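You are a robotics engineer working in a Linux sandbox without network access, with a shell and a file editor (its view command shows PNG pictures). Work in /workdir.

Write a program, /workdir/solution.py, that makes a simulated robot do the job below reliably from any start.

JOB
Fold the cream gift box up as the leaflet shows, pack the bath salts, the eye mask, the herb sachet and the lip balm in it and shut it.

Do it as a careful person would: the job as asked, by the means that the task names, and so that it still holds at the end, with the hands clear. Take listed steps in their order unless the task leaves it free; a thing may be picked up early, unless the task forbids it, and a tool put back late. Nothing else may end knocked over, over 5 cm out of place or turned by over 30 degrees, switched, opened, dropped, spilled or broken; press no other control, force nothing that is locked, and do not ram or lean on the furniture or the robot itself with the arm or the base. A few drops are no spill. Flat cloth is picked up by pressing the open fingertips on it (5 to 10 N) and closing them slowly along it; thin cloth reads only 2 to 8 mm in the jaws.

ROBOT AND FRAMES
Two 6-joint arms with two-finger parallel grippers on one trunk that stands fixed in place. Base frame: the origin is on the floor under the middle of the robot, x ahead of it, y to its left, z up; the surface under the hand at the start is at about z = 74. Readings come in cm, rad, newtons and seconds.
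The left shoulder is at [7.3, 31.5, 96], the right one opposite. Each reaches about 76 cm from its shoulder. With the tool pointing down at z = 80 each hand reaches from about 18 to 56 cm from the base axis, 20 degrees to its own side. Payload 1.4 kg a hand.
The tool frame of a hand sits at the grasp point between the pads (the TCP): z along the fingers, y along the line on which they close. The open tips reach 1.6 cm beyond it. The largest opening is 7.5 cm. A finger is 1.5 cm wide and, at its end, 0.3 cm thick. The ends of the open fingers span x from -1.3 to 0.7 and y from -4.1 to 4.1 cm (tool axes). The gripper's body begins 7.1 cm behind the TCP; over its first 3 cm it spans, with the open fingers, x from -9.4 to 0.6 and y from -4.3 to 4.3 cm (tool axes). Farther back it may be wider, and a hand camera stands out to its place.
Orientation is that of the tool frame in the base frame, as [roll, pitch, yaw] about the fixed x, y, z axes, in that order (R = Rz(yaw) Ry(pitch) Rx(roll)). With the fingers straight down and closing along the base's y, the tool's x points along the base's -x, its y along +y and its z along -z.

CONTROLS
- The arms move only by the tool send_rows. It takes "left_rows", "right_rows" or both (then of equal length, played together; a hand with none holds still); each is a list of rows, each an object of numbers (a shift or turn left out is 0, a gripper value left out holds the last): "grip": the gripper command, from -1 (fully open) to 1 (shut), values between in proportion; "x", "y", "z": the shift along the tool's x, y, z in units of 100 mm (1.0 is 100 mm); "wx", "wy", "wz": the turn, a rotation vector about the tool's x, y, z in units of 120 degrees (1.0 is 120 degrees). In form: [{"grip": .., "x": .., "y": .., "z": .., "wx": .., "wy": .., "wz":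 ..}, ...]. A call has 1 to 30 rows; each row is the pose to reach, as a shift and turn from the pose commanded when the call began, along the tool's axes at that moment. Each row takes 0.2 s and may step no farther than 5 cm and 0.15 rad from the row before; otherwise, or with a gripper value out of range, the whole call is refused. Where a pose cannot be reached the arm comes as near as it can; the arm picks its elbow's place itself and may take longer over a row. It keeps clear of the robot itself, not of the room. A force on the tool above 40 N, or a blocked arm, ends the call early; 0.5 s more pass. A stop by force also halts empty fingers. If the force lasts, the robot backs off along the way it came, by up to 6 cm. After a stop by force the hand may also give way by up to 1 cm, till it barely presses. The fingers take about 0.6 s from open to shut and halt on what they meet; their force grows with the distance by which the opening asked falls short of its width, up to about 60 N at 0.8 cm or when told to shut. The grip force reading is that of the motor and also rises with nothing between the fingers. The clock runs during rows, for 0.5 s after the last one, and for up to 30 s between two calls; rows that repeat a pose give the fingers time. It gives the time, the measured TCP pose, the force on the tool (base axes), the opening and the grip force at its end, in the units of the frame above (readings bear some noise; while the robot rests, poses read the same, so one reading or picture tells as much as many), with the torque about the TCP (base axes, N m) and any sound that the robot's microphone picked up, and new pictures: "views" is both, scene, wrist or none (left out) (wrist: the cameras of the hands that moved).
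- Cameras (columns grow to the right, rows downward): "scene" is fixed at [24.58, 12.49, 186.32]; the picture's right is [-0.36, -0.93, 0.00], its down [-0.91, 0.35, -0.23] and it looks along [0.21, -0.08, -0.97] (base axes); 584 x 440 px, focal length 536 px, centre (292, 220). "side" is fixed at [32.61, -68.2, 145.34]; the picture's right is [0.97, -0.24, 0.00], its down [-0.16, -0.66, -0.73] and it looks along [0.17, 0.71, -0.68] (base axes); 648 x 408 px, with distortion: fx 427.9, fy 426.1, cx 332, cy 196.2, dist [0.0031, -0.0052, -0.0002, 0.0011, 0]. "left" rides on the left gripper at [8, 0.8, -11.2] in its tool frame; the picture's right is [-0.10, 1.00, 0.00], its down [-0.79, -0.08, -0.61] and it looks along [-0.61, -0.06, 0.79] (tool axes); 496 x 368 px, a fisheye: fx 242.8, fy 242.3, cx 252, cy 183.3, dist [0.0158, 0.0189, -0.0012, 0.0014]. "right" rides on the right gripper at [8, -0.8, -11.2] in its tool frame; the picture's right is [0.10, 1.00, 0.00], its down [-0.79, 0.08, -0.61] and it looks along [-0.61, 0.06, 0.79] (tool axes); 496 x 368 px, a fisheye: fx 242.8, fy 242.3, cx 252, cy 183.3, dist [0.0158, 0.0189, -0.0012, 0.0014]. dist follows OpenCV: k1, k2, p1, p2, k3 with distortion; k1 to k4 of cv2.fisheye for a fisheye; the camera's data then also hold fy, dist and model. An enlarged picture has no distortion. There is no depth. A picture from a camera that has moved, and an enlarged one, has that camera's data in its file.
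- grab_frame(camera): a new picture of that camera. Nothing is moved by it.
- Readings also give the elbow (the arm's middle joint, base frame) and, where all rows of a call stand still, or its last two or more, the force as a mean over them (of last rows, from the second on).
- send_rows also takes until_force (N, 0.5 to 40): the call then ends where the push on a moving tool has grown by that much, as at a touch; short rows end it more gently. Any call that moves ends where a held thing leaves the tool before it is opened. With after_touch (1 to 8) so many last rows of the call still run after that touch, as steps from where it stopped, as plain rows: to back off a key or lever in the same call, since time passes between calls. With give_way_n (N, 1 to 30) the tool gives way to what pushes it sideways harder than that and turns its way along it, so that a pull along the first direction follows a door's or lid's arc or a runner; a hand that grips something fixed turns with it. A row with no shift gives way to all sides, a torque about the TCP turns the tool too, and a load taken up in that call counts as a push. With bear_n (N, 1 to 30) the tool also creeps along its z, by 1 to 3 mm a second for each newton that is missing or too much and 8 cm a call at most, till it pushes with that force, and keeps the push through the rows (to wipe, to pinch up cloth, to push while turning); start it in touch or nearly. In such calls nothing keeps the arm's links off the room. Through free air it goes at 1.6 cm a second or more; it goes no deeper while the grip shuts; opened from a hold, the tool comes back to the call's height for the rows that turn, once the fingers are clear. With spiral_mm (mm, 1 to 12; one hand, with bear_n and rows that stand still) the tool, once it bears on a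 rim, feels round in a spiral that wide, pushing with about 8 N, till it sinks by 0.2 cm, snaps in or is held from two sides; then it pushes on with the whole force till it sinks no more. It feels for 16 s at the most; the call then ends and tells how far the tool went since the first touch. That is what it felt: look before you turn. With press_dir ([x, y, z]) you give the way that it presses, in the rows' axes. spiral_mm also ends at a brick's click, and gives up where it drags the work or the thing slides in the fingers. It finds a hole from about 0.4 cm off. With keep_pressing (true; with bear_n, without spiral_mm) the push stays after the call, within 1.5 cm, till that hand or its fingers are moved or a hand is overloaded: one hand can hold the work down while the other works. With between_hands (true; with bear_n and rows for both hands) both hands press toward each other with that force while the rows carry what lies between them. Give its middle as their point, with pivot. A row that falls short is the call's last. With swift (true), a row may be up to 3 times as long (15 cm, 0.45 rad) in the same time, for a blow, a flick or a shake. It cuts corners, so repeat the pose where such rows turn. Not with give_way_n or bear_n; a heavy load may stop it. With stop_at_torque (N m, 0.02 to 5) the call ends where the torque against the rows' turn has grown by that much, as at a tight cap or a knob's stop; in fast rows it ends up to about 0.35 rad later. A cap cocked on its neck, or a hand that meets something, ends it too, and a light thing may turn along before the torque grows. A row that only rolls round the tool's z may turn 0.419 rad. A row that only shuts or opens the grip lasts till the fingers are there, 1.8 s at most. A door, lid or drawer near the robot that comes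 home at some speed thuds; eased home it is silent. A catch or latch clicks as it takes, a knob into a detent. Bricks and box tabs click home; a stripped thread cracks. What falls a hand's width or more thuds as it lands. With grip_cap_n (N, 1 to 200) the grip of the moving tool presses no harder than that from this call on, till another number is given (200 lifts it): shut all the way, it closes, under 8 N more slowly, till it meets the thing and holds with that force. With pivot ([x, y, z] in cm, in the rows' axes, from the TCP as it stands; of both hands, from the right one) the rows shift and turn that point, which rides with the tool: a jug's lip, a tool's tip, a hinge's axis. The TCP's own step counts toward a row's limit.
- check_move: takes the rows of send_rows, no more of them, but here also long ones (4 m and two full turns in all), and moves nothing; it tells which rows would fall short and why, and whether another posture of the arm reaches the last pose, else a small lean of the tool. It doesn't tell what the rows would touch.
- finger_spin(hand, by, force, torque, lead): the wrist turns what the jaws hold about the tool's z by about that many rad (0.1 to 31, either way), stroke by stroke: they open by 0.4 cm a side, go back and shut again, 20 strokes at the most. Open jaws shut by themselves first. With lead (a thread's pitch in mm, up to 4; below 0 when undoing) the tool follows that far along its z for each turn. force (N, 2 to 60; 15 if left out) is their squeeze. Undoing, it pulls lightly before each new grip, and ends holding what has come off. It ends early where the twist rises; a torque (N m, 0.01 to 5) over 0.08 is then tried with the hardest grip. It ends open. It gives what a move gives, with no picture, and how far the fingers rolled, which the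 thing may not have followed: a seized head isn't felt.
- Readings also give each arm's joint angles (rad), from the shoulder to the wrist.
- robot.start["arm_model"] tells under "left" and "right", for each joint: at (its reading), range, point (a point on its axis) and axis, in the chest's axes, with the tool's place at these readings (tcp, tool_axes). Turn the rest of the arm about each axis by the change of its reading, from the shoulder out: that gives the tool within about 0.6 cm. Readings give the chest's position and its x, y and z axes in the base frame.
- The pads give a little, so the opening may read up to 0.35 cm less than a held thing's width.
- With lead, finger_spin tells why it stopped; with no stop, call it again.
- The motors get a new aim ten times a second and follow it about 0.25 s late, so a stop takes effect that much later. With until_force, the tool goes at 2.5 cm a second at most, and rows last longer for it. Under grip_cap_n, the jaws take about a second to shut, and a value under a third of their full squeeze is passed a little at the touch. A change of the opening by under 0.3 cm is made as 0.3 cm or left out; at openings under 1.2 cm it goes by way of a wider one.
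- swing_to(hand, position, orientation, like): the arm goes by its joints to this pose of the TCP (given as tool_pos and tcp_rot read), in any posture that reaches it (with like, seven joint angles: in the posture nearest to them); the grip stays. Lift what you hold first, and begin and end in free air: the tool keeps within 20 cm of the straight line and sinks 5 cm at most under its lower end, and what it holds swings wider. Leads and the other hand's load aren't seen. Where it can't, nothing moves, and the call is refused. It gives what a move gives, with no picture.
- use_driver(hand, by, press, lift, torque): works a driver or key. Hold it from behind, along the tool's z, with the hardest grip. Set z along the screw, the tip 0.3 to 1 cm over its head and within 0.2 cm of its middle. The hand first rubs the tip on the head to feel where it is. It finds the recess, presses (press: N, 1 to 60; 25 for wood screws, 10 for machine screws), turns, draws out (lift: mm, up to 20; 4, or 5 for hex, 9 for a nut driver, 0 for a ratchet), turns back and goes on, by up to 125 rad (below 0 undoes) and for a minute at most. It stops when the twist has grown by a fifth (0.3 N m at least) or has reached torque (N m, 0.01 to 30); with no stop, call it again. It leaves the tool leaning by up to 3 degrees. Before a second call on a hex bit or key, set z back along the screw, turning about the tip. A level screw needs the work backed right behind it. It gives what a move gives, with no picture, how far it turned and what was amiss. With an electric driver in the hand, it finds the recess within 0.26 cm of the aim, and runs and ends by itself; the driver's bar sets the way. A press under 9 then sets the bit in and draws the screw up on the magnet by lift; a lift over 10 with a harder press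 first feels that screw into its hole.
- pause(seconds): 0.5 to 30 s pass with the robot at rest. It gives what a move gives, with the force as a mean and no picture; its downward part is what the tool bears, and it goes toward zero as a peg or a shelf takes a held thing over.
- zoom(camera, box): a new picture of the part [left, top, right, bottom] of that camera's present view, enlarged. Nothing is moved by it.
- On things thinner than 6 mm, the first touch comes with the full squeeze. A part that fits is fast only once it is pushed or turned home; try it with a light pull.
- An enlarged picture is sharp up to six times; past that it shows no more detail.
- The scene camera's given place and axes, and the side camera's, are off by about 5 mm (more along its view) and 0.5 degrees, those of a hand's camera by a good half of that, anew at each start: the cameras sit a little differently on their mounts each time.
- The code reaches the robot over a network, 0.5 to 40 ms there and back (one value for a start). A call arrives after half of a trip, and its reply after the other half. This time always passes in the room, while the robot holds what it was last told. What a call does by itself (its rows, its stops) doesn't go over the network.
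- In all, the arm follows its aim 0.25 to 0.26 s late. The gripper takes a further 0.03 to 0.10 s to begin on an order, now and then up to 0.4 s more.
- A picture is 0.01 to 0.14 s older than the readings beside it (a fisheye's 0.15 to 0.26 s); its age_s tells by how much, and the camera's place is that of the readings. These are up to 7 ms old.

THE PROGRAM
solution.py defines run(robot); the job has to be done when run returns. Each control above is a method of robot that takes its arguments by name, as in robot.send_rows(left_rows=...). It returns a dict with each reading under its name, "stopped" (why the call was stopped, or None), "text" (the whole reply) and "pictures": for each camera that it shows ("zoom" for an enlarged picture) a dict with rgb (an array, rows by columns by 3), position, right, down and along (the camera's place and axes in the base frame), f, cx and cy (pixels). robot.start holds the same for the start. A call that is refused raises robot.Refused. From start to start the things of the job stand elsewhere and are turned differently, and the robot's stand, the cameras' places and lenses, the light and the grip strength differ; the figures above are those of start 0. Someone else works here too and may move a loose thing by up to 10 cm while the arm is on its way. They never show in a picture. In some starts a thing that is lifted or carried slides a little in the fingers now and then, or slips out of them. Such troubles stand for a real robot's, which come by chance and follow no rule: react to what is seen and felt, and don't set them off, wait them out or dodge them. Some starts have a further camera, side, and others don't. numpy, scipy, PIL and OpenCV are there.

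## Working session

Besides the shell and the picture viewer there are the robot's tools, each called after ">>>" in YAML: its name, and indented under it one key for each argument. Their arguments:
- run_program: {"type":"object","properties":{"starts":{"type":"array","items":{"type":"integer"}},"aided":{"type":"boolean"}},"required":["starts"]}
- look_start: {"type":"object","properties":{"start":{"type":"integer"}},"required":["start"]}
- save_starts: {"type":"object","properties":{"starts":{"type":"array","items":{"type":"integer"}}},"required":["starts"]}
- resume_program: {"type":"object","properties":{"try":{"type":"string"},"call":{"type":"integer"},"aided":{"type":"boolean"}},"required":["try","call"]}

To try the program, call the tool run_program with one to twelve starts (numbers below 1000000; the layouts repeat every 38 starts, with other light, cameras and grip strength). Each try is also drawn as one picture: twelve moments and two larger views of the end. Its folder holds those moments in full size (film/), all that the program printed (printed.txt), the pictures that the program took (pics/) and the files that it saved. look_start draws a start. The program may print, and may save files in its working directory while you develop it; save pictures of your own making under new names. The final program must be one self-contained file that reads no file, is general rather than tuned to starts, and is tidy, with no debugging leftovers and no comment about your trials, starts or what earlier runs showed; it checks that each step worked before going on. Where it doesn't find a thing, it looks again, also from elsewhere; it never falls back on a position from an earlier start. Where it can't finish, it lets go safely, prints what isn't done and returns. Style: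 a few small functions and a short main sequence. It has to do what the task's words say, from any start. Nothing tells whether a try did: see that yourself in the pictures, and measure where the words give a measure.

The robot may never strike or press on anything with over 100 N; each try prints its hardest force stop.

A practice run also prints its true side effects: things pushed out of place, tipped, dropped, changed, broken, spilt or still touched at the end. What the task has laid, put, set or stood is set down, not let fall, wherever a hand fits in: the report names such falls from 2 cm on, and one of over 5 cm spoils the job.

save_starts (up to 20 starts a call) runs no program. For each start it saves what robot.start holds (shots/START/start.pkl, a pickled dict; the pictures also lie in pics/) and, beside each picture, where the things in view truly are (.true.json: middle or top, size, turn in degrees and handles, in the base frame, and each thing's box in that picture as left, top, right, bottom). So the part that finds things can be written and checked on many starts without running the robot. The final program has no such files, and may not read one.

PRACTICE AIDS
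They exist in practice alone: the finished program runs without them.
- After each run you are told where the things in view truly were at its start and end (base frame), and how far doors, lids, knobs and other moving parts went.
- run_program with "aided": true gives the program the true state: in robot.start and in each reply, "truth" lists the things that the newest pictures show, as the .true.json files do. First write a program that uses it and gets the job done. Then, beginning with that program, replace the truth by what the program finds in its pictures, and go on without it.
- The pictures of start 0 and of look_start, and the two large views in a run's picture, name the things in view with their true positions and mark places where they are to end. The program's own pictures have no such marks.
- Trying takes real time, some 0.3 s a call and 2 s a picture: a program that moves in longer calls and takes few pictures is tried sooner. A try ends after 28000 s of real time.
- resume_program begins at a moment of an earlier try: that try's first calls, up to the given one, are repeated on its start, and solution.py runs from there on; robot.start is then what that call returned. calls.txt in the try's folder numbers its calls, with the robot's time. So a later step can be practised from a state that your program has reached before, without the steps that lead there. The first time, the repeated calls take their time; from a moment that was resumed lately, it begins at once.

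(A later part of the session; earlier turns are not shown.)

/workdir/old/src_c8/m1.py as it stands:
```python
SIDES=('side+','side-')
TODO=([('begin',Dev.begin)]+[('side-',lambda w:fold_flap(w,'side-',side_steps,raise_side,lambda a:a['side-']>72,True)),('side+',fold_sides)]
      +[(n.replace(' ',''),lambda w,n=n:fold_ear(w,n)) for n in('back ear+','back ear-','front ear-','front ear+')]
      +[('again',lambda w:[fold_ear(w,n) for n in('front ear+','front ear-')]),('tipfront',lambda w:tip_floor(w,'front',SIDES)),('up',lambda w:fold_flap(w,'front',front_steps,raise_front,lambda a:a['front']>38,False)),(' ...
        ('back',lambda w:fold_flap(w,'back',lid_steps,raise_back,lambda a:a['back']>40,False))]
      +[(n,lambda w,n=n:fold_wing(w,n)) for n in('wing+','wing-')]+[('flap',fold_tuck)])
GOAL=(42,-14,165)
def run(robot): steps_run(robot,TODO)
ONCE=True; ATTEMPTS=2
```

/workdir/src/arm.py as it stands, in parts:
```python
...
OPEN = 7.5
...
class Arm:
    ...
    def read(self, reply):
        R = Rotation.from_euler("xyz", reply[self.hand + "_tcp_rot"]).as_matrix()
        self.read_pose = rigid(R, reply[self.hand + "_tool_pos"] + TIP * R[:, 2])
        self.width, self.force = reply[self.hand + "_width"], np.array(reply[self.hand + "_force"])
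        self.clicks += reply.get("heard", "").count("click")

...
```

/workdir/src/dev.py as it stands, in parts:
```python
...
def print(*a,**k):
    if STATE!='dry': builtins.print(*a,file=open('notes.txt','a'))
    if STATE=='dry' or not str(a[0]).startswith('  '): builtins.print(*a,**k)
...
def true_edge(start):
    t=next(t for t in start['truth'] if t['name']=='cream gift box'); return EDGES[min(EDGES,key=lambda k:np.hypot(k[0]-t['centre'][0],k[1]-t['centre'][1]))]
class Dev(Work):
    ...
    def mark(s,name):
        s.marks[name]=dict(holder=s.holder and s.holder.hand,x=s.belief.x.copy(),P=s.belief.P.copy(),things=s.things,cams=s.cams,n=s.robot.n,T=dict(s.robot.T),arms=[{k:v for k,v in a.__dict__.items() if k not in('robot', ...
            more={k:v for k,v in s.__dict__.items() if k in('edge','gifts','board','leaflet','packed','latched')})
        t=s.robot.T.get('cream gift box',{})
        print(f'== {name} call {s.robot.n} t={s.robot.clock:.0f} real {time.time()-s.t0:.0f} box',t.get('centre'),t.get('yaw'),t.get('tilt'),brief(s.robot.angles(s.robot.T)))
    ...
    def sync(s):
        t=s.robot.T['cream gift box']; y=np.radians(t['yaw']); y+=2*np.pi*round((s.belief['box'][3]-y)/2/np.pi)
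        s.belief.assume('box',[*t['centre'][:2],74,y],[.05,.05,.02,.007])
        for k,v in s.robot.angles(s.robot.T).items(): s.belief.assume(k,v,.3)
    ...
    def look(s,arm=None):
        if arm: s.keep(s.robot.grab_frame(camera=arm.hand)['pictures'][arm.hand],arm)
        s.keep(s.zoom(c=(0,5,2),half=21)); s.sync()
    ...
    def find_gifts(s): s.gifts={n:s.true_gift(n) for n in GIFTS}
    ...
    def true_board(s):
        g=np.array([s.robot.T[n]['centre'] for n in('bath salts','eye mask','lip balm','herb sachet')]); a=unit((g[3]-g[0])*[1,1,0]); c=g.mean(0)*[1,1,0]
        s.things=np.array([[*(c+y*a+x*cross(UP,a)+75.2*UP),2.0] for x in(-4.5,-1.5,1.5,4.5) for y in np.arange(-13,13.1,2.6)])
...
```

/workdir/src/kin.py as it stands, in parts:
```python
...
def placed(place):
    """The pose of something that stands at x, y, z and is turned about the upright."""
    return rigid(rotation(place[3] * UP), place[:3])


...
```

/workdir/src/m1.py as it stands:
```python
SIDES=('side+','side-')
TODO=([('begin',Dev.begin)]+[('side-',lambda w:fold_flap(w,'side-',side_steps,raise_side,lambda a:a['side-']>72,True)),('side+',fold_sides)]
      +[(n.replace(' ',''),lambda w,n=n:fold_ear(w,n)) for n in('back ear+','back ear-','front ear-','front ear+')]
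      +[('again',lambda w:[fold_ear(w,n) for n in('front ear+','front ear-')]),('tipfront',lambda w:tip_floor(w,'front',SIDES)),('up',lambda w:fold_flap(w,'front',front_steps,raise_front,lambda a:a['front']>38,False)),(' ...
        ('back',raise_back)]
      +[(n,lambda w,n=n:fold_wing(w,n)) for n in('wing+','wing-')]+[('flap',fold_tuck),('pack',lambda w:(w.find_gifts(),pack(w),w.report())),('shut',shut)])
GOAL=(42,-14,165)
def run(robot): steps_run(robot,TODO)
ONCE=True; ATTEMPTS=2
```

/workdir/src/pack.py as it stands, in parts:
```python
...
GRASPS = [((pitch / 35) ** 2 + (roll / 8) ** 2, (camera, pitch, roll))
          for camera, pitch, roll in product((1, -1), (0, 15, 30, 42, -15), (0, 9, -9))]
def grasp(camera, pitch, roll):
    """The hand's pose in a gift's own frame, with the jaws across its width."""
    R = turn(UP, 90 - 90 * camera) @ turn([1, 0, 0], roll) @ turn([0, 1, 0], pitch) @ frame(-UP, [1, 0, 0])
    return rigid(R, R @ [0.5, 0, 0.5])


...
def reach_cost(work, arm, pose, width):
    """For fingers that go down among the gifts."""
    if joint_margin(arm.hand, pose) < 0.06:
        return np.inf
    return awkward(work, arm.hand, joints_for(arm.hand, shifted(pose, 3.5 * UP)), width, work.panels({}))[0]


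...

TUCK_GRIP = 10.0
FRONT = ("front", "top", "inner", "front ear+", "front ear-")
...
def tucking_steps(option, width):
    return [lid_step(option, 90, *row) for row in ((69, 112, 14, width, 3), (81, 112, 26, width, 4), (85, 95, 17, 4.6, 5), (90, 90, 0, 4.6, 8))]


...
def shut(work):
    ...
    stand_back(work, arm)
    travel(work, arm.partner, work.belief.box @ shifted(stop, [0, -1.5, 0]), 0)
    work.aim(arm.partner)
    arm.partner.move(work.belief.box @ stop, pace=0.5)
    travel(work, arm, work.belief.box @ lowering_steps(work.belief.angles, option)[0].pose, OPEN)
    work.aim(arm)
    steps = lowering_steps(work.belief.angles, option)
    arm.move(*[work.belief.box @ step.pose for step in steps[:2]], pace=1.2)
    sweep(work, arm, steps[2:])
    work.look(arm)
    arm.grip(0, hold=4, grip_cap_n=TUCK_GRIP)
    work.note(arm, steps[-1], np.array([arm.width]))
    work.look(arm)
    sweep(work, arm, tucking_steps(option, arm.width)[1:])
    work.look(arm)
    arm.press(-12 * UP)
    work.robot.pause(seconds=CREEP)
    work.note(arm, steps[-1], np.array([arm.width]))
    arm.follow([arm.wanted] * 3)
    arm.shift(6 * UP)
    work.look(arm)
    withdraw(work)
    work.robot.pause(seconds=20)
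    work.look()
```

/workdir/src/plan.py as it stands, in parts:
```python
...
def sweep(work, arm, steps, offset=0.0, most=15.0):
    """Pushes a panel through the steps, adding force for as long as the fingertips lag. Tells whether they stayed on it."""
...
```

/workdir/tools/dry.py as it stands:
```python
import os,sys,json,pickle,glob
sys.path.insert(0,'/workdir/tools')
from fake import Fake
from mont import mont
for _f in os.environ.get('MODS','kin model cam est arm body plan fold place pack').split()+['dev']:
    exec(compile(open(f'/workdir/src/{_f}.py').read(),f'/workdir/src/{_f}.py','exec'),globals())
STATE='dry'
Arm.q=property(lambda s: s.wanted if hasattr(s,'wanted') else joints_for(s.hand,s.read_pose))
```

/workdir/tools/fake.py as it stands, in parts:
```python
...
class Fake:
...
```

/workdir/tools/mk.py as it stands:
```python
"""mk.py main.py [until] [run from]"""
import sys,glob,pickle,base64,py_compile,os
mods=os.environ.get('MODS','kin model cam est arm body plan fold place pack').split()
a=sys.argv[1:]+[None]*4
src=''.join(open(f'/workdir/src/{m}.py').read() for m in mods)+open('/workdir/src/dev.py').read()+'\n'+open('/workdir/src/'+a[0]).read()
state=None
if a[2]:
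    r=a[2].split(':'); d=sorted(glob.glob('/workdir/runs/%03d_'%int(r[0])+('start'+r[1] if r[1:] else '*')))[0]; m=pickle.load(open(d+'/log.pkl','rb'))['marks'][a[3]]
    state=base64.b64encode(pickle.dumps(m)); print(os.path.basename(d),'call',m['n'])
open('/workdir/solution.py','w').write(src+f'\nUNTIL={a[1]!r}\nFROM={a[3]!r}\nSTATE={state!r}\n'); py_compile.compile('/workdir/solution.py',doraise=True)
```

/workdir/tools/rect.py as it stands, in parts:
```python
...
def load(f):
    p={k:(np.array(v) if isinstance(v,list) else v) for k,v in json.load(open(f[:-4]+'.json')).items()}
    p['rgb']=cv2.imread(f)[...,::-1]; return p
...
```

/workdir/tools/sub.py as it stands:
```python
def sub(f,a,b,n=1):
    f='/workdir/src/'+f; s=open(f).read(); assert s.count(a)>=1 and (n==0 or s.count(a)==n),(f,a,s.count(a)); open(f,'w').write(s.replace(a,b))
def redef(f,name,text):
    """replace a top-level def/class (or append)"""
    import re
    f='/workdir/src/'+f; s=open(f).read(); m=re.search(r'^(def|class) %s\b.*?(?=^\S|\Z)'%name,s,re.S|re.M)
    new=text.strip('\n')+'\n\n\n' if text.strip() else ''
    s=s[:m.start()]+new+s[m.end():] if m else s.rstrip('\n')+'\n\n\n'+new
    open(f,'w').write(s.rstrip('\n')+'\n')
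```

>>> resume_program:
  try: "079_start37"
  call: 418
  aided: true

```text
start 37: the program ran to its end; ended at 1179 s after 220 calls; force stops 0; side effects: none; picture: runs/080_start37/film.png
truly, at the start (base frame, cm): cream gift box middle [34.3, -6.1, 74.1], turned 176.0 degrees; bath salts middle [38.8, 39.3, 76.2], turned -179.0 degrees; cream gift box inside top [34.3, -6.3, 74.3], turned 176.0 degrees; eye mask middle [38.2, 31.7, 76.1], turned 176.0 degrees; herb sachet middle [37.7, 16.5, 76.1], turned 175.0 degrees; lip balm middle [38.3, 24.1, 76.2], turned -178.0 degrees; gift board middle [38.4, 27.9, 74.6], turned 178.0 degrees; cream gift box right side middle [23.3, -5.3, 74.1], turned to 0.0 degrees (shut 90.0, open 0.0); cream gift box right front ear middle [24.0, 5.1, 74.1], turned to -0.0 degrees (shut 90.0, open 0.0); cream gift box front wall middle [35.1, 4.2, 74.1], turned to -0.0 degrees (shut 90.0, open 0.0); cream gift box right back ear middle [22.5, -15.6, 74.1], turned to 0.0 degrees (shut 90.0, open 0.0); cream gift box wall top middle [35.3, 7.0, 74.1], turned to -0.0 degrees (shut 90.0, open 0.0); cream gift box back wall middle [33.6, -16.5, 74.1], turned to -0.0 degrees (shut 90.0, open 0.0); cream gift box inner wall middle [35.5, 9.7, 74.1], turned to 0.0 degrees (shut 90.0, open 0.0); cream gift box left side middle [45.4, -6.9, 74.1], turned to 0.0 degrees (shut 90.0, open 0.0); cream gift box left front ear middle [46.2, 3.6, 74.1], turned to -0.0 degrees (shut 90.0, open 0.0)
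truly, at the end (base frame, cm): cream gift box middle [35.3, -17.2, 74.1], turned -173.0 degrees; bath salts middle [30.6, -14.9, 75.3], turned -173.0 degrees; cream gift box inside top [35.3, -17.4, 74.3], turned -173.0 degrees; eye mask middle [38.5, -20.6, 75.2], turned -173.0 degrees; herb sachet middle [31.4, -21.2, 75.2], turned -173.0 degrees; lip balm middle [38.4, -14.1, 75.3], turned -173.0 degrees; cream gift box lid flap middle [37.2, -32.2, 93.1], turned to 35.3 degrees (shut 90.0, open 0.0); cream gift box right lid wing middle [28.6, -30.2, 84.9], turned to 87.6 degrees (shut 90.0, open 0.0); cream gift box lid middle [37.0, -30.9, 84.1], turned to 39.5 degrees (shut 90.0, open 0.0); cream gift box right back ear middle [30.4, -25.7, 76.6], turned to 84.2 degrees (shut 90.0, open 0.0); cream gift box left lid wing middle [45.0, -28.2, 84.9], turned to 87.9 degrees (shut 90.0, open 0.0); cream gift box back wall middle [36.5, -27.0, 75.6], turned to 35.2 degrees (shut 90.0, open 0.0); gift board middle [38.4, 27.9, 74.6], turned 178.0 degrees; cream gift box right side middle [26.7, -18.3, 76.6], turned to 89.0 degrees (shut 90.0, open 0.0); cream gift box left back ear middle [42.2, -24.2, 76.6], turned to 84.2 degrees (shut 90.0, open 0.0); cream gift box left side middle [43.9, -16.1, 76.6], turned to 89.0 degrees (shut 90.0, open 0.0)
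truly, parts that move: cream gift box right side turns from 90 (shut) to 0 (open) degrees: 0 at the start, 0 to 89 on the way, 89 at the end; cream gift box right front ear turns from 90 (shut) to 0 (open) degrees: -0 at the start, -0 to 89.6 on the way, 89.6 at the end; cream gift box front wall turns from 90 (shut) to 0 (open) degrees: -0 at the start, -0 to 90.5 on the way, 89.6 at the end; cream gift box right back ear turns from 90 (shut) to 0 (open) degrees: 0 at the start, 0 to 88.5 on the way, 84.2 at the end; cream gift box wall top turns from 90 (shut) to 0 (open) degrees: -0 at the start, -0 to 77.4 on the way, 76.9 at the end; cream gift box back wall turns from 90 (shut) to 0 (open) degrees: -0 at the start, -0 to 90.5 on the way, 35.2 at the end; cream gift box inner wall turns from 90 (shut) to 0 (open) degrees: 0 at the start, 0 to 102 on the way, 102 at the end; cream gift box left side turns from 90 (shut) to 0 (open) degrees: 0 at the start, 0 to 89 on the way, 89 at the end
== wing+ call 433 t=788 real 41 box [37.4, -8.1, 74.1] 175.0 0 s+=89 fE+=90 f=90 bE+=84 top=77 b=36 inner=102 s-=88 fE-=90 flap=-2 wing+=89 lid=25 bE-=84
== wing- call 463 t=841 real 108 box [41.4, -9.1, 74.1] 139.0 0 s+=89 fE+=90 f=90 bE+=84 top=77 b=36 inner=102 s-=88 fE-=90 flap=-2 wing+=89 lid=24 wing-=89 bE-=83
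== flap call 493 t=927 real 223 box [38.2, -10.2, 74.1] 165.0 0 s+=89 fE+=90 f=90 bE+=83 top=77 b=11 inner=102 s-=88 fE-=90 flap=76 wing+=89 lid=28 wing-=89 bE-=83
  bath salts [ 4.46 -2.74  1.3 ] 0 0
  eye mask [-2.81  3.91  1.2 ] 0 0
  herb sachet [4.33 3.54 1.2 ] 0 0
  lip balm [-3.35 -2.55  1.3 ] 0 0
== pack call 571 t=1050 real 355 box [38.3, -10.2, 74.1] 165.0 0 s+=89 fE+=90 f=90 bE+=83 top=77 b=12 inner=102 s-=88 fE-=90 flap=76 wing+=89 lid=28 wing-=89 bE-=81
== shut call 638 t=1179 real 513 box [35.3, -17.2, 74.1] -173.0 0 s+=89 fE+=90 f=90 bE+=84 top=77 b=35 inner=102 s-=89 fE-=90 flap=35 wing+=88 lid=40 wing-=88 bE-=84
```

```bash
cd /workdir && cat runs/080_start37/notes.txt | cut -c1-170; ls runs/080_start37/pics | grep png | tail -14
```

```text
  plan 1.1 at [ 37.3   -8.   175.01] right (42, 27) pin stay 0.2s
  aim 0.63 [0.01 0.15 0.01]
   425 36>34 25>27 8>9 43>42 [ 9.82 16.05 13.62] lack [-0.01  0.02  0.26] F [0. 0. 0.]
   428 36>34 25>28 -30>-15 155>153 [ 6.15 16.65 13.55] lack [ 0.05 -0.07  0.06] F [0. 0. 0.]
== wing+ call 433 t=788 real 41 box [37.4, -8.1, 74.1] 175.0 0 s+=89 fE+=90 f=90 bE+=84 top=77 b=36 inner=102 s-=88 fE-=90 flap=-2 wing+=89 lid=25 bE-=84
  plan 0.3 at [ 42.    -9.   140.01] right (0, 20) pin [ 3.  -2.5] [ 0.04 -0.2   0.98] [ 0.2 -1.  -0.2] 0.2s
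  aim 0.62 [ 0.09  0.07 -0.22]
  slid True [ 42.    -9.    74.   140.01] [ 41.4   -9.1   74.   139.01]
  plan 0.2 at [ 41.4   -9.1  139.01] right (0, 27) pin [5.5 0. ] [ 0.04 -0.2   0.98] [ 0.2 -1.  -0.2] 0.2s
  aim 0.68 [-0.12  0.03  0.03]
   455 34>34 25>26 -2>-2 0>0 [-10.25  17.74  12.87] lack [-0.15  0.01  0.02] F [0. 0. 0.]
   458 34>39 25>19 -30>-13 155>154 [-6.47 16.8  13.44] lack [ 0.27  0.15 -0.08] F [0. 0. 0.]
== wing- call 463 t=841 real 108 box [41.4, -9.1, 74.1] 139.0 0 s+=89 fE+=90 f=90 bE+=84 top=77 b=36 inner=102 s-=88 fE-=90 flap=-2 wing+=89 lid=24 wing-=89 bE-=83
  plan 4.3 at [ 41.4   -9.1  139.01] right (1, 0, -3, -15, 15) pin [ 3.  -2.5] [ 0.3  -0.42  0.86] [-0.2 -0.9 -0.4] 6.3s
  plan 2.9 at [ 38.   -10.   165.01] right (1, 0, -3, -15, 20) pin [ 3.  -2.5] [ 0.28 -0.43  0.86] [-0.3 -0.9 -0.4] 12.4s
  aim 0.83 [ 0.26 -0.06 -0.23]
  slid True [ 38.   -10.    74.   165.01] [ 38.2  -10.    74.   166.01]
  plan 2.8 at [ 38.2  -10.   166.01] right (1, 0, -3, -15, 20) pin [ 3.  -2.5] [ 0.27 -0.44  0.86] [-0.3 -0.9 -0.4] 12.8s
  aim 0.73 [ 0.08 -0.06  0.17]
   486 34>nan 25>25 -2>-1 [-2.35 20.38 16.52] lack [-0.11  0.04  0.33] F [0. 0. 0.]
   488 20>nan 2>29 140>133 [-2.13 25.09  8.13] lack [-0.33 -0.3  -0.29] F [0. 0. 0.]
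== flap call 493 t=927 real 223 box [38.2, -10.2, 74.1] 165.0 0 s+=89 fE+=90 f=90 bE+=83 top=77 b=11 inner=102 s-=88 fE-=90 flap=76 wing+=89 lid=28 wing-=89 bE-=83
   bath salts (3.7, -2.7) left [-0.26  0.   -0.97] [1. 0. 0.]
  aim 0.92 [0.06 0.17 0.22]
  in hand [-0.15 -0.14 -0.32] planned [ 0.35  0.   -0.61] 4.33
   513  [ 4.21 -2.7   1.4 ] lack [-0.15 -0.13 -0.27] F [-3.   6.   4.9]
   eye mask (-3.7, 3.6) left [-0.5   0.   -0.87] [1. 0. 0.]
  aim 0.86 [ 0.14 -0.07 -0.18]
  in hand [-0.88 -0.13 -0.39] planned [ 0.18  0.   -0.68] 4.11
   531  [-3.55  3.67  0.93] lack [ 0.04 -0.07 -0.41] F [-0.4  1.2  4.5]
   herb sachet (3.7, 3.6) left [-0.26  0.   -0.97] [1. 0. 0.]
  aim 0.80 [-0.04  0.04  0.15]
  in hand [-0.13  0.02 -0.32] planned [ 0.35  0.   -0.61] 4.33
   550  [4.21 3.58 1.28] lack [-0.16  0.15 -0.24] F [-0.7  0.3  4. ]
   lip balm (-3.7, -2.7) left [-0.26  0.   -0.97] [1. 0. 0.]
  aim 0.90 [-0.07  0.02 -0.13]
  in hand [ 0.17 -0.09 -0.77] planned [ 0.35  0.   -0.61] 2.92
   568  [-3.33 -2.81  0.54] lack [-0.01  0.11  0.14] F [-7.5  7.9  3. ]
  bath salts [ 4.46 -2.74  1.3 ] 0 0
  eye mask [-2.81  3.91  1.2 ] 0 0
  herb sachet [4.33 3.54 1.2 ] 0 0
  lip balm [-3.35 -2.55  1.3 ] 0 0
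== pack call 571 t=1050 real 355 box [38.3, -10.2, 74.1] 165.0 0 s+=89 fE+=90 f=90 bE+=83 top=77 b=12 inner=102 s-=88 fE-=90 flap=76 wing+=89 lid=28 wing-=89 bE-=81
  plan 3.3 at [ 38.   -17.   200.01] right (-2, 1, 12) pin [ 2.  -8.5] [-0.   -0.84  0.54] [-1.  0.  0.] 1.7s
  plan 4.1 at [ 38.   -17.   215.02] right (0, 1, 24) pin [-2.  -8.5] [-0.57 -0.69  0.45] [ 0.8 -0.5  0.3] 2.2s
  plan 2.4 at [ 35.   -17.   185.01] right (-2, 1, 0) pin [ 2.  -8.5] [-0.   -0.84  0.54] [-1.  0.  0.] 1.1s
  aim 0.79 [-0.03 -0.09 -0.04]
  slid True [ 35.   -17.    74.   185.01] [ 35.5  -17.    74.   185.01]
  plan 2.5 at [ 35.5  -17.   185.01] right (-2, 1, 0) pin [ 2.  -8.5] [-0.   -0.84  0.54] [-1.  0.  0.] 1.1s
  aim 0.43 [ 0.16 -0.09 -0.03]
  aim 0.88 [-0.15  0.1   0.04]
   590 11>11 28>28 76>76 [-2.08 19.37  7.5 ] lack [ 0.08 -0.04 -0.13] F [0. 0. 0.]
   591 15>15 29>29 76>76 [-1.78 18.28  8.73] lack [-0.22  0.08 -0.01] F [-0.  -0.3  0.1]
   592 19>18 30>31 76>76 [-1.73 17.23  9.96] lack [-0.27  0.05  0.01] F [-0.  -0.1  0.2]
   593 23>22 32>32 76>76 [-1.77 16.02 11.11] lack [-0.23  0.07 -0.  ] F [-0.   0.   0.3]
   594 27>25 33>35 76>76 [-1.89 14.72 12.19] lack [-0.11  0.09 -0.05] F [-0.   0.1  0.4]
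   595 31>nan 35>38 76>76 [-1.87 13.42 13.1 ] lack [-0.13  0.01 -0.06] F [0.  0.1 0.4]
   596 35>nan 36>42 76>76 [-1.74 11.86 13.86] lack [-0.26  0.12 -0.05] F [-0.  -0.   0.5]
   597 39>nan 37>43 76>76 [-1.73 10.56 14.3 ] lack [-0.27  0.15  0.09] F [-0.  -0.1  0.6]
   598 43>nan 39>44 76>76 [-1.74  9.35 14.9 ] lack [-0.26  0.17 -0.09] F [-0.   0.3  0.7]
   599 47>nan 40>47 76>76 [-1.75  8.16 15.06] lack [-0.25  0.14  0.07] F [-0.   0.   0.8]
   600 51>nan 42>48 76>76 [-2.01  7.03 15.41] lack [ 0.01  0.02 -0.07] F [-0.   0.2  0.9]
   601 55>nan 43>51 76>76 [-2.01  5.79 15.43] lack [0.01 0.01 0.01] F [-0. -0.  1.]
   602 58>nan 44>52 76>76 [-2.01  4.62 15.39] lack [ 0.01  0.12 -0.06] F [0.  0.  1.1]
   603 62>nan 45>52 76>76 [-2.04  3.59 15.21] lack [ 0.04  0.08 -0.04] F [ 0.  -0.2  1.1]
   604 65>nan 46>56 76>76 [-2.13  2.53 14.79] lack [0.13 0.08 0.16] F [ 0.  -0.3  1.2]
   605 69>nan 48>57 76>76 [-2.14  1.34 14.53] lack [0.14 0.22 0.15] F [-0.   0.1  1.3]
   606 72>nan 49>57 76>76 [-2.11  0.26 14.12] lack [0.11 0.25 0.19] F [0.  0.1 1.4]
   607 76>nan 50>58 76>76 [-2.14 -0.69 13.78] lack [0.14 0.18 0.09] F [0.  0.2 1.4]
   608 79>nan 51>58 76>76 [-2.15 -0.9  13.47] lack [ 0.15 -0.6  -0.13] F [0.  0.1 1.5]
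   609 81>nan 55>57 76>76 [-1.9  -2.84 12.77] lack [-0.1   0.45 -0.19] F [0.  0.9 3.1]
   610 83>nan 59>59 76>76 [-1.75 -3.04 12.06] lack [-0.25 -0.19 -0.34] F [ 0.  -0.4  3.1]
   611 84>nan 62>63 76>76 [-1.47 -4.58 10.4 ] lack [-0.53  0.59  0.39] F [ 0.  -0.3  4.1]
   612 86>nan 66>67 76>76 [-1.47 -5.18  9.28] lack [-0.53  0.51  0.52] F [-0.  -0.8  4.1]
   613 88>nan 70>70 76>76 [-1.45 -5.51  8.2 ] lack [-0.55  0.25  0.54] F [ 0.  -1.   4.1]
   616 88>90 70>73 76>90 [-1.84 -4.99  8.5 ] lack [-0.36  0.41  0.24] F [4.1]
   619 90>90 81>73 112>91 [-1.78 -5.45  8.66] lack [-0.22  0.38 -2.6 ] F [-0.  0.  4.]
   620 90>90 81>73 112>91 [-1.77 -5.49  8.67] lack [-0.23  0.43 -2.6 ] F [-0.  -0.9  6.9]
   621 90>90 85>84 95>54 [-1.72 -5.58  6.31] lack [-0.28  0.06 -0.8 ] F [-0.  -1.3 10.1]
   622 90>89 90>89 90>11 [-1.79 -5.55  6.23] lack [-0.21 -0.13 -1.03] F [-0.  -0.8 13.9]
   623 90>89 90>89 90>10 [-1.78 -5.56  6.24] lack [-0.22 -0.12 -1.04] F [-0.  -0.2 15. ]
   627 88>nan 70>89 76>10 [-2.06 -6.33  6.14] lack [-0.02  0.    0.1 ] F [4.7]
== shut call 638 t=1179 real 513 box [35.3, -17.2, 74.1] -173.0 0 s+=89 fE+=90 f=90 bE+=84 top=77 b=35 inner=102 s-=89 fE-=90 flap=35 wing+=88 lid=40 wing-=88 bE-=84
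636_right.png
643_right.png
644_zoom.png
647_left.png
650_right.png
676_right.png
677_zoom.png
680_right.png
681_zoom.png
687_right.png
688_zoom.png
693_right.png
694_zoom.png
701_zoom.png
```

```bash
cd /workdir && cat tools/mont.py; cd runs/080_start37/pics && python3 -c "
import sys; sys.path.insert(0,'/workdir/tools')
import cv2,numpy as np
L=[cv2.resize(cv2.imread(f+'.png'),(600,450)) for f in ['676_right','677_zoom','680_right','681_zoom','687_right','688_zoom']]
cv2.imwrite('/tmp/m.png',np.vstack([np.hstack(L[i:i+2]) for i in (0,2,4)]))"
```

```text
import sys, cv2, numpy as np
def mont(files, out, cols=3, scale=1.0, labels=None):
    ims=[cv2.imread(f) if isinstance(f,str) else f for f in files]
    h=max(i.shape[0] for i in ims); w=max(i.shape[1] for i in ims)
    rows=(len(ims)+cols-1)//cols
    M=np.zeros((rows*h,cols*w,3),np.uint8)
    for k,i in enumerate(ims):
        r,c=divmod(k,cols)
        M[r*h:r*h+i.shape[0],c*w:c*w+i.shape[1]]=i
        t=labels[k] if labels else (files[k][-28:] if isinstance(files[k],str) else str(k))
        cv2.putText(M,t,(c*w+3,r*h+14),cv2.FONT_HERSHEY_SIMPLEX,0.45,(0,255,255),1)
    if scale!=1: M=cv2.resize(M,None,fx=scale,fy=scale,interpolation=cv2.INTER_AREA if scale<1 else cv2.INTER_CUBIC)
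    cv2.imwrite(out,M)
if __name__=='__main__':
    mont(sys.argv[4:],sys.argv[1],int(sys.argv[2]),float(sys.argv[3]))
```

View /tmp/m.png

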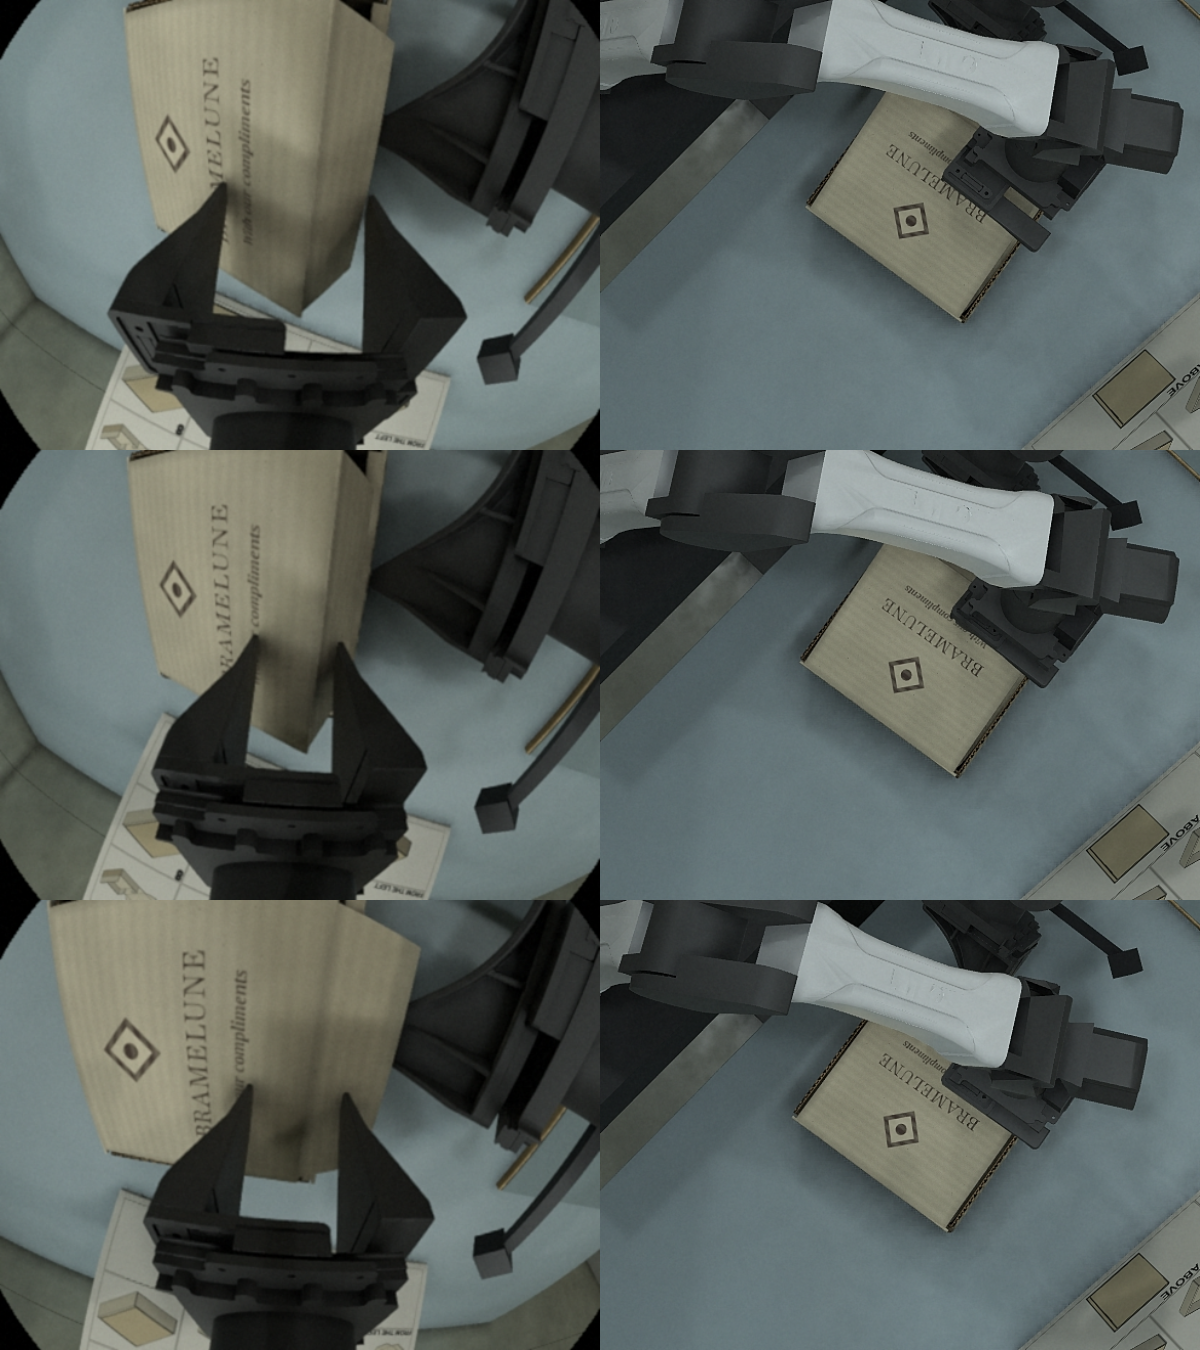

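```bash
cd /workdir && export OMP_NUM_THREADS=1 OPENBLAS_NUM_THREADS=1 && python3 - <<'E'
import sys; sys.path.insert(0,'tools')
from sub import *
sub('pack.py',"TUCK_GRIP = 10.0","TUCK_GRIP = 30.0")
sub('pack.py',"""    sweep(work, arm, steps[2:])
    work.look(arm)
""","""    sweep(work, arm, steps[2:])
    work.look(arm)
    work.mark('lowered')
    tuck(work, arm, option)


def tuck(work, arm, option):
    steps = tucking_steps(option, 3)
""")
E
python3 tools/mk.py m1.py shut 80 pack
```

```text
080_start37 call 571
```

>>> resume_program:
  try: "080_start37"
  call: 571
  aided: true

```text
start 37: the program ran to its end; ended at 1179 s after 67 calls; force stops 0; side effects: none; picture: runs/081_start37/film.png
truly, at the start (base frame, cm): cream gift box middle [34.3, -6.1, 74.1], turned 176.0 degrees; bath salts middle [38.8, 39.3, 76.2], turned -179.0 degrees; cream gift box inside top [34.3, -6.3, 74.3], turned 176.0 degrees; eye mask middle [38.2, 31.7, 76.1], turned 176.0 degrees; herb sachet middle [37.7, 16.5, 76.1], turned 175.0 degrees; lip balm middle [38.3, 24.1, 76.2], turned -178.0 degrees; gift board middle [38.4, 27.9, 74.6], turned 178.0 degrees; cream gift box right side middle [23.3, -5.3, 74.1], turned to 0.0 degrees (shut 90.0, open 0.0); cream gift box right front ear middle [24.0, 5.1, 74.1], turned to -0.0 degrees (shut 90.0, open 0.0); cream gift box front wall middle [35.1, 4.2, 74.1], turned to -0.0 degrees (shut 90.0, open 0.0); cream gift box right back ear middle [22.5, -15.6, 74.1], turned to 0.0 degrees (shut 90.0, open 0.0); cream gift box wall top middle [35.3, 7.0, 74.1], turned to -0.0 degrees (shut 90.0, open 0.0); cream gift box back wall middle [33.6, -16.5, 74.1], turned to -0.0 degrees (shut 90.0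, open 0.0); cream gift box inner wall middle [35.5, 9.7, 74.1], turned to 0.0 degrees (shut 90.0, open 0.0); cream gift box left side middle [45.4, -6.9, 74.1], turned to 0.0 degrees (shut 90.0, open 0.0); cream gift box left front ear middle [46.2, 3.6, 74.1], turned to -0.0 degrees (shut 90.0, open 0.0)
truly, at the end (base frame, cm): cream gift box middle [35.3, -16.4, 74.1], turned -171.0 degrees; bath salts middle [30.5, -14.4, 75.3], turned -171.0 degrees; cream gift box inside top [35.3, -16.6, 74.3], turned -171.0 degrees; eye mask middle [38.7, -19.8, 75.2], turned -171.0 degrees; herb sachet middle [31.6, -20.6, 75.2], turned -171.0 degrees; cream gift box right back ear middle [30.7, -24.9, 76.6], turned to 89.4 degrees (shut 90.0, open 0.0); cream gift box back wall middle [36.6, -24.3, 76.6], turned to 87.6 degrees (shut 90.0, open 0.0); gift board middle [38.4, 27.9, 74.6], turned 178.0 degrees; cream gift box right lid wing middle [27.2, -18.2, 76.8], turned to 87.9 degrees (shut 90.0, open 0.0); cream gift box right side middle [26.7, -17.8, 76.6], turned to 89.7 degrees (shut 90.0, open 0.0); cream gift box left back ear middle [42.3, -23.0, 76.6], turned to 89.4 degrees (shut 90.0, open 0.0); cream gift box lid middle [35.4, -17.1, 78.7], turned to 95.0 degrees (shut 90.0, open 0.0); cream gift box left lid wing middle [43.5, -15.6, 76.8], turned to 87.9 degrees (shut 90.0, open 0.0); cream gift box left side middle [43.8, -15.0, 76.6], turned to 89.7 degrees (shut 90.0, open 0.0); cream gift box wall top middle [34.0, -8.9, 79.1], turned to 77.4 degrees (shut 90.0, open 0.0); cream gift box lid flap middle [34.2, -9.7, 76.4], turned to 84.8 degrees (shut 90.0, open 0.0)
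truly, parts that move: cream gift box right side turns from 90 (shut) to 0 (open) degrees: 0 at the start, 0 to 89.7 on the way, 89.7 at the end; cream gift box right front ear turns from 90 (shut) to 0 (open) degrees: -0 at the start, -0 to 89.6 on the way, 89.6 at the end; cream gift box front wall turns from 90 (shut) to 0 (open) degrees: -0 at the start, -0 to 89.6 on the way, 89.6 at the end; cream gift box right back ear turns from 90 (shut) to 0 (open) degrees: 0 at the start, 0 to 89.4 on the way, 89.4 at the end; cream gift box wall top turns from 90 (shut) to 0 (open) degrees: -0 at the start, -0 to 77.4 on the way, 77.4 at the end; cream gift box back wall turns from 90 (shut) to 0 (open) degrees: -0 at the start, -0 to 87.7 on the way, 87.6 at the end; cream gift box inner wall turns from 90 (shut) to 0 (open) degrees: 0 at the start, 0 to 101.6 on the way, 101.6 at the end; cream gift box left side turns from 90 (shut) to 0 (open) degrees: 0 at the start, 0 to 89.7 on the way, 89.7 at the end
== lowered call 615 t=1124 real 95 box [35.6, -16.4, 74.1] -171.0 0 s+=89 fE+=90 f=90 bE+=83 top=77 b=88 inner=102 s-=88 fE-=90 flap=77 wing+=88 lid=72 wing-=88 bE-=83
== shut call 638 t=1180 real 153 box [35.3, -16.4, 74.1] -171.0 0 s+=90 fE+=90 f=90 bE+=89 top=77 b=88 inner=102 s-=90 fE-=90 flap=85 wing+=88 lid=95 wing-=88 bE-=89
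```

```bash
cd /workdir && tail -18 runs/081_start37/notes.txt | cut -c1-170; ls runs/081_start37/pics | grep png | tail -10
```

```text
   604 65>nan 46>55 76>77 [-2.18  2.47 14.85] lack [0.18 0.14 0.11] F [-0.  -0.2  1.2]
   605 69>nan 48>57 76>77 [-2.19  1.35 14.53] lack [0.19 0.2  0.14] F [-0.  -0.   1.3]
   606 72>nan 49>57 76>77 [-2.14  0.23 14.12] lack [0.14 0.28 0.19] F [-0.   0.1  1.4]
   607 76>nan 50>58 76>77 [-2.17 -0.36 13.81] lack [ 0.17 -0.14  0.05] F [-0.   0.1  1.4]
   608 79>nan 51>58 76>77 [-2.12 -0.93 13.46] lack [ 0.12 -0.56 -0.12] F [-0.   0.4  1.7]
   609 81>nan 55>58 76>77 [-1.79 -2.87 12.72] lack [-0.21  0.47 -0.14] F [0.  1.1 3.1]
   610 83>nan 59>60 76>77 [-1.64 -3.34 11.86] lack [-0.36  0.11 -0.14] F [ 0.  -0.2  3.1]
   611 84>nan 62>64 76>77 [-1.51 -4.46 10.52] lack [-0.49  0.47  0.28] F [ 0.  -0.5  3.3]
   612 86>nan 66>69 76>77 [-1.43 -4.95  9.36] lack [-0.57  0.29  0.44] F [ 0.  -0.9  3.5]
   613 88>nan 70>72 76>77 [-1.44 -5.55  8.28] lack [-0.56  0.3   0.46] F [ 0.  -0.7  3.6]
== lowered call 615 t=1124 real 95 box [35.6, -16.4, 74.1] -171.0 0 s+=89 fE+=90 f=90 bE+=83 top=77 b=88 inner=102 s-=88 fE-=90 flap=77 wing+=88 lid=72 wing-=88 bE-=83
   616 90>nan 90>78 90>124 [-1.78 -4.31  8.76] lack [-0.38 -0.22 -0.02] F [2.6]
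   619 90>87 81>86 112>128 [-1.46 -4.31  6.91] lack [-0.54 -0.05 -0.5 ] F [ 0. -0.  4.]
   620 90>87 85>88 95>96 [-1.59 -4.52  6.36] lack [-0.41 -1.01 -0.85] F [-0.   0.   6.3]
   621 90>87 85>88 95>96 [-1.58 -4.67  6.36] lack [-0.42 -0.86 -0.85] F [0.  2.1 8.1]
   622 90>88 90>94 90>86 [-1.51 -4.91  5.48] lack [-0.49 -0.77 -0.28] F [-0.   3.9 12.3]
   626 90>nan 90>95 90>85 [-1.92 -4.68  5.28] lack [ 0.05 -0.06  0.19] F [4.6]
== shut call 638 t=1180 real 153 box [35.3, -16.4, 74.1] -171.0 0 s+=90 fE+=90 f=90 bE+=89 top=77 b=88 inner=102 s-=90 fE-=90 flap=85 wing+=88 lid=95 wing-=88 bE-=89
652_right.png
678_right.png
679_zoom.png
682_right.png
683_zoom.png
688_right.png
689_zoom.png
694_right.png
695_zoom.png
703_zoom.png
```

View /workdir/runs/081_start37/pics/694_right.png

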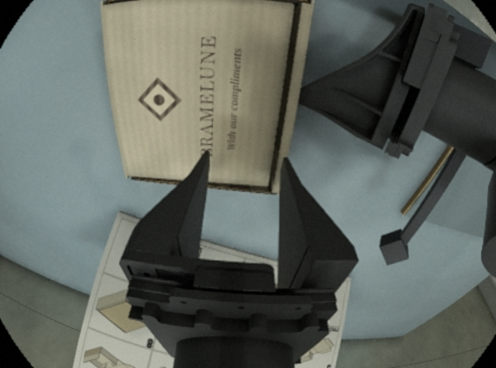

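```bash
cd /workdir && cat > /tmp/a.py <<'E'
import pickle
d=pickle.load(open('runs/081_start37/log.pkl','rb'))
for r in d['log'][-24:]:
    T={t['name']:t for t in r.get('truth',[])}
    print(r['n'],round(r['clock']),r.get('heard'),[ (k[15:],round(t['now'],1)) for k,t in T.items() if k[15:] in('lid','back wall','lid flap')],r['right_force'],r['right_width'])
print(T['cream gift box lid'],T['cream gift box'])
E
python3 /tmp/a.py
```

```text
Traceback (most recent call last):
  File "/tmp/a.py", line 5, in <module>
    print(r['n'],round(r['clock']),r.get('heard'),[ (k[15:],round(t['now'],1)) for k,t in T.items() if k[15:] in('lid','back wall','lid flap')],r['right_force'],r['right_width'])
                       ~^^^^^^^^^
KeyError: 'clock'
```

```bash
cd /workdir && export OMP_NUM_THREADS=1 OPENBLAS_NUM_THREADS=1 && cat > /tmp/a.py <<'E'
exec(open('/workdir/tools/dry.py').read())
GRASPS[:]=[((pitch / 35) ** 2 + (roll / 8) ** 2, (camera, pitch, roll)) for camera, pitch, roll in product((1, -1), (0, 15, 30, 42, 52,-15), (0, 9, -9))]
for s in range(38):
    w=Dev(Fake(s)); w.dry=True; w.sync(); w.edge=true_edge(w.robot.start)
    T={}
    for f in glob.glob(f'shots/{s}/pics/*.true.json'): T.update({t['name']:t for t in json.load(open(f))['things']})
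    w.robot.T.update(T); w.true_board(); w.find_gifts()
    out=[]
    for n in ('bath salts','eye mask','lip balm','herb sachet'):
        pose=placed(w.gifts[n]); c=min((cost + reach_cost(w, arm, pose @ grasp(*option), OPEN),arm.hand[0],option) for arm, (cost, option) in product(w.arms, GRASPS))
        out.append((w.gifts[n],c))
    if max(c[0] for _,c in out)>2: print(s,'edge',w.edge,'box',w.belief['box'][:2],'yaw',round(np.degrees(out[0][0][3])),' '.join(f"({g[0]:.0f},{g[1]:.0f}) {c[0]:.1f}{c[1]}{c[2][1:] if c[0]<20 else ''}" for g,c in out))
E
python3 /tmp/a.py; python3 tools/mont.py /tmp/m.png 3 0.8 shots/{4,7,13,24,31,16}/pics/000_scene.png
```

```text
1 edge 24.6 box [46.4 -1.6] yaw -96 (39,26) 0.0l(0, 0) (47,24) 0.0l(0, 0) (54,24) 0.0l(0, 0) (62,22) infl
4 edge 32.8 box [52.8 -7.5] yaw -54 (52,25) 0.0l(0, 0) (59,29) 0.5l(15, 0) (65,33) 1.8l(42, 0) (71,37) infl
7 edge 29.2 box [ 51. -16.] yaw -62 (51,17) 0.0l(0, 0) (58,20) 0.7l(30, 0) (65,23) 1.9l(42, 0) (72,26) infl
13 edge 29.6 box [43.2 -8.8] yaw 116 (74,24) infl (67,22) 3.7l(42, -9) (60,18) 0.7l(30, 0) (53,16) 0.2l(15, 0)
14 edge 19.8 box [ 35.9 -18.1] yaw 78 (64,8) infl (57,11) 1.3l(0, 9) (49,12) 0.0l(0, 0) (42,15) 0.0l(0, 0)
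15 edge 14.2 box [41.4 -5.6] yaw -63 (44,24) 0.0l(0, 0) (51,26) 0.0l(0, 0) (58,30) 0.3l(-15, 0) (65,33) 4.5l(52, -9)
16 edge 34.0 box [ 45.7 -14.6] yaw 49 (66,11) infl (61,16) 1.4l(30, 0) (55,21) 0.2l(15, 0) (50,27) 0.0l(0, 0)
23 edge 33.8 box [ 53.4 -23.9] yaw 13 (68,2) 4.0r(52, -9) (67,10) 2.0l(42, 0) (65,17) 1.4l(42, 0) (64,24) 0.7l(30, 0)
24 edge 38.4 box [ 53.6 -25. ] yaw -87 (50,8) 0.2l(15, 0) (58,8) 1.5l(-15, 9) (65,9) infl (73,8) infl
31 edge 29.0 box [ 52.5 -17.9] yaw -81 (50,17) 0.0l(0, 0) (58,18) 0.4l(-15, 0) (65,19) 4.7l(52, -9) (73,19) infl
33 edge 29.0 box [ 45.6 -23.3] yaw 69 (63,20) infl (56,23) 0.0l(0, 0) (49,26) 0.0l(0, 0) (42,29) 0.0l(0, 0)
```

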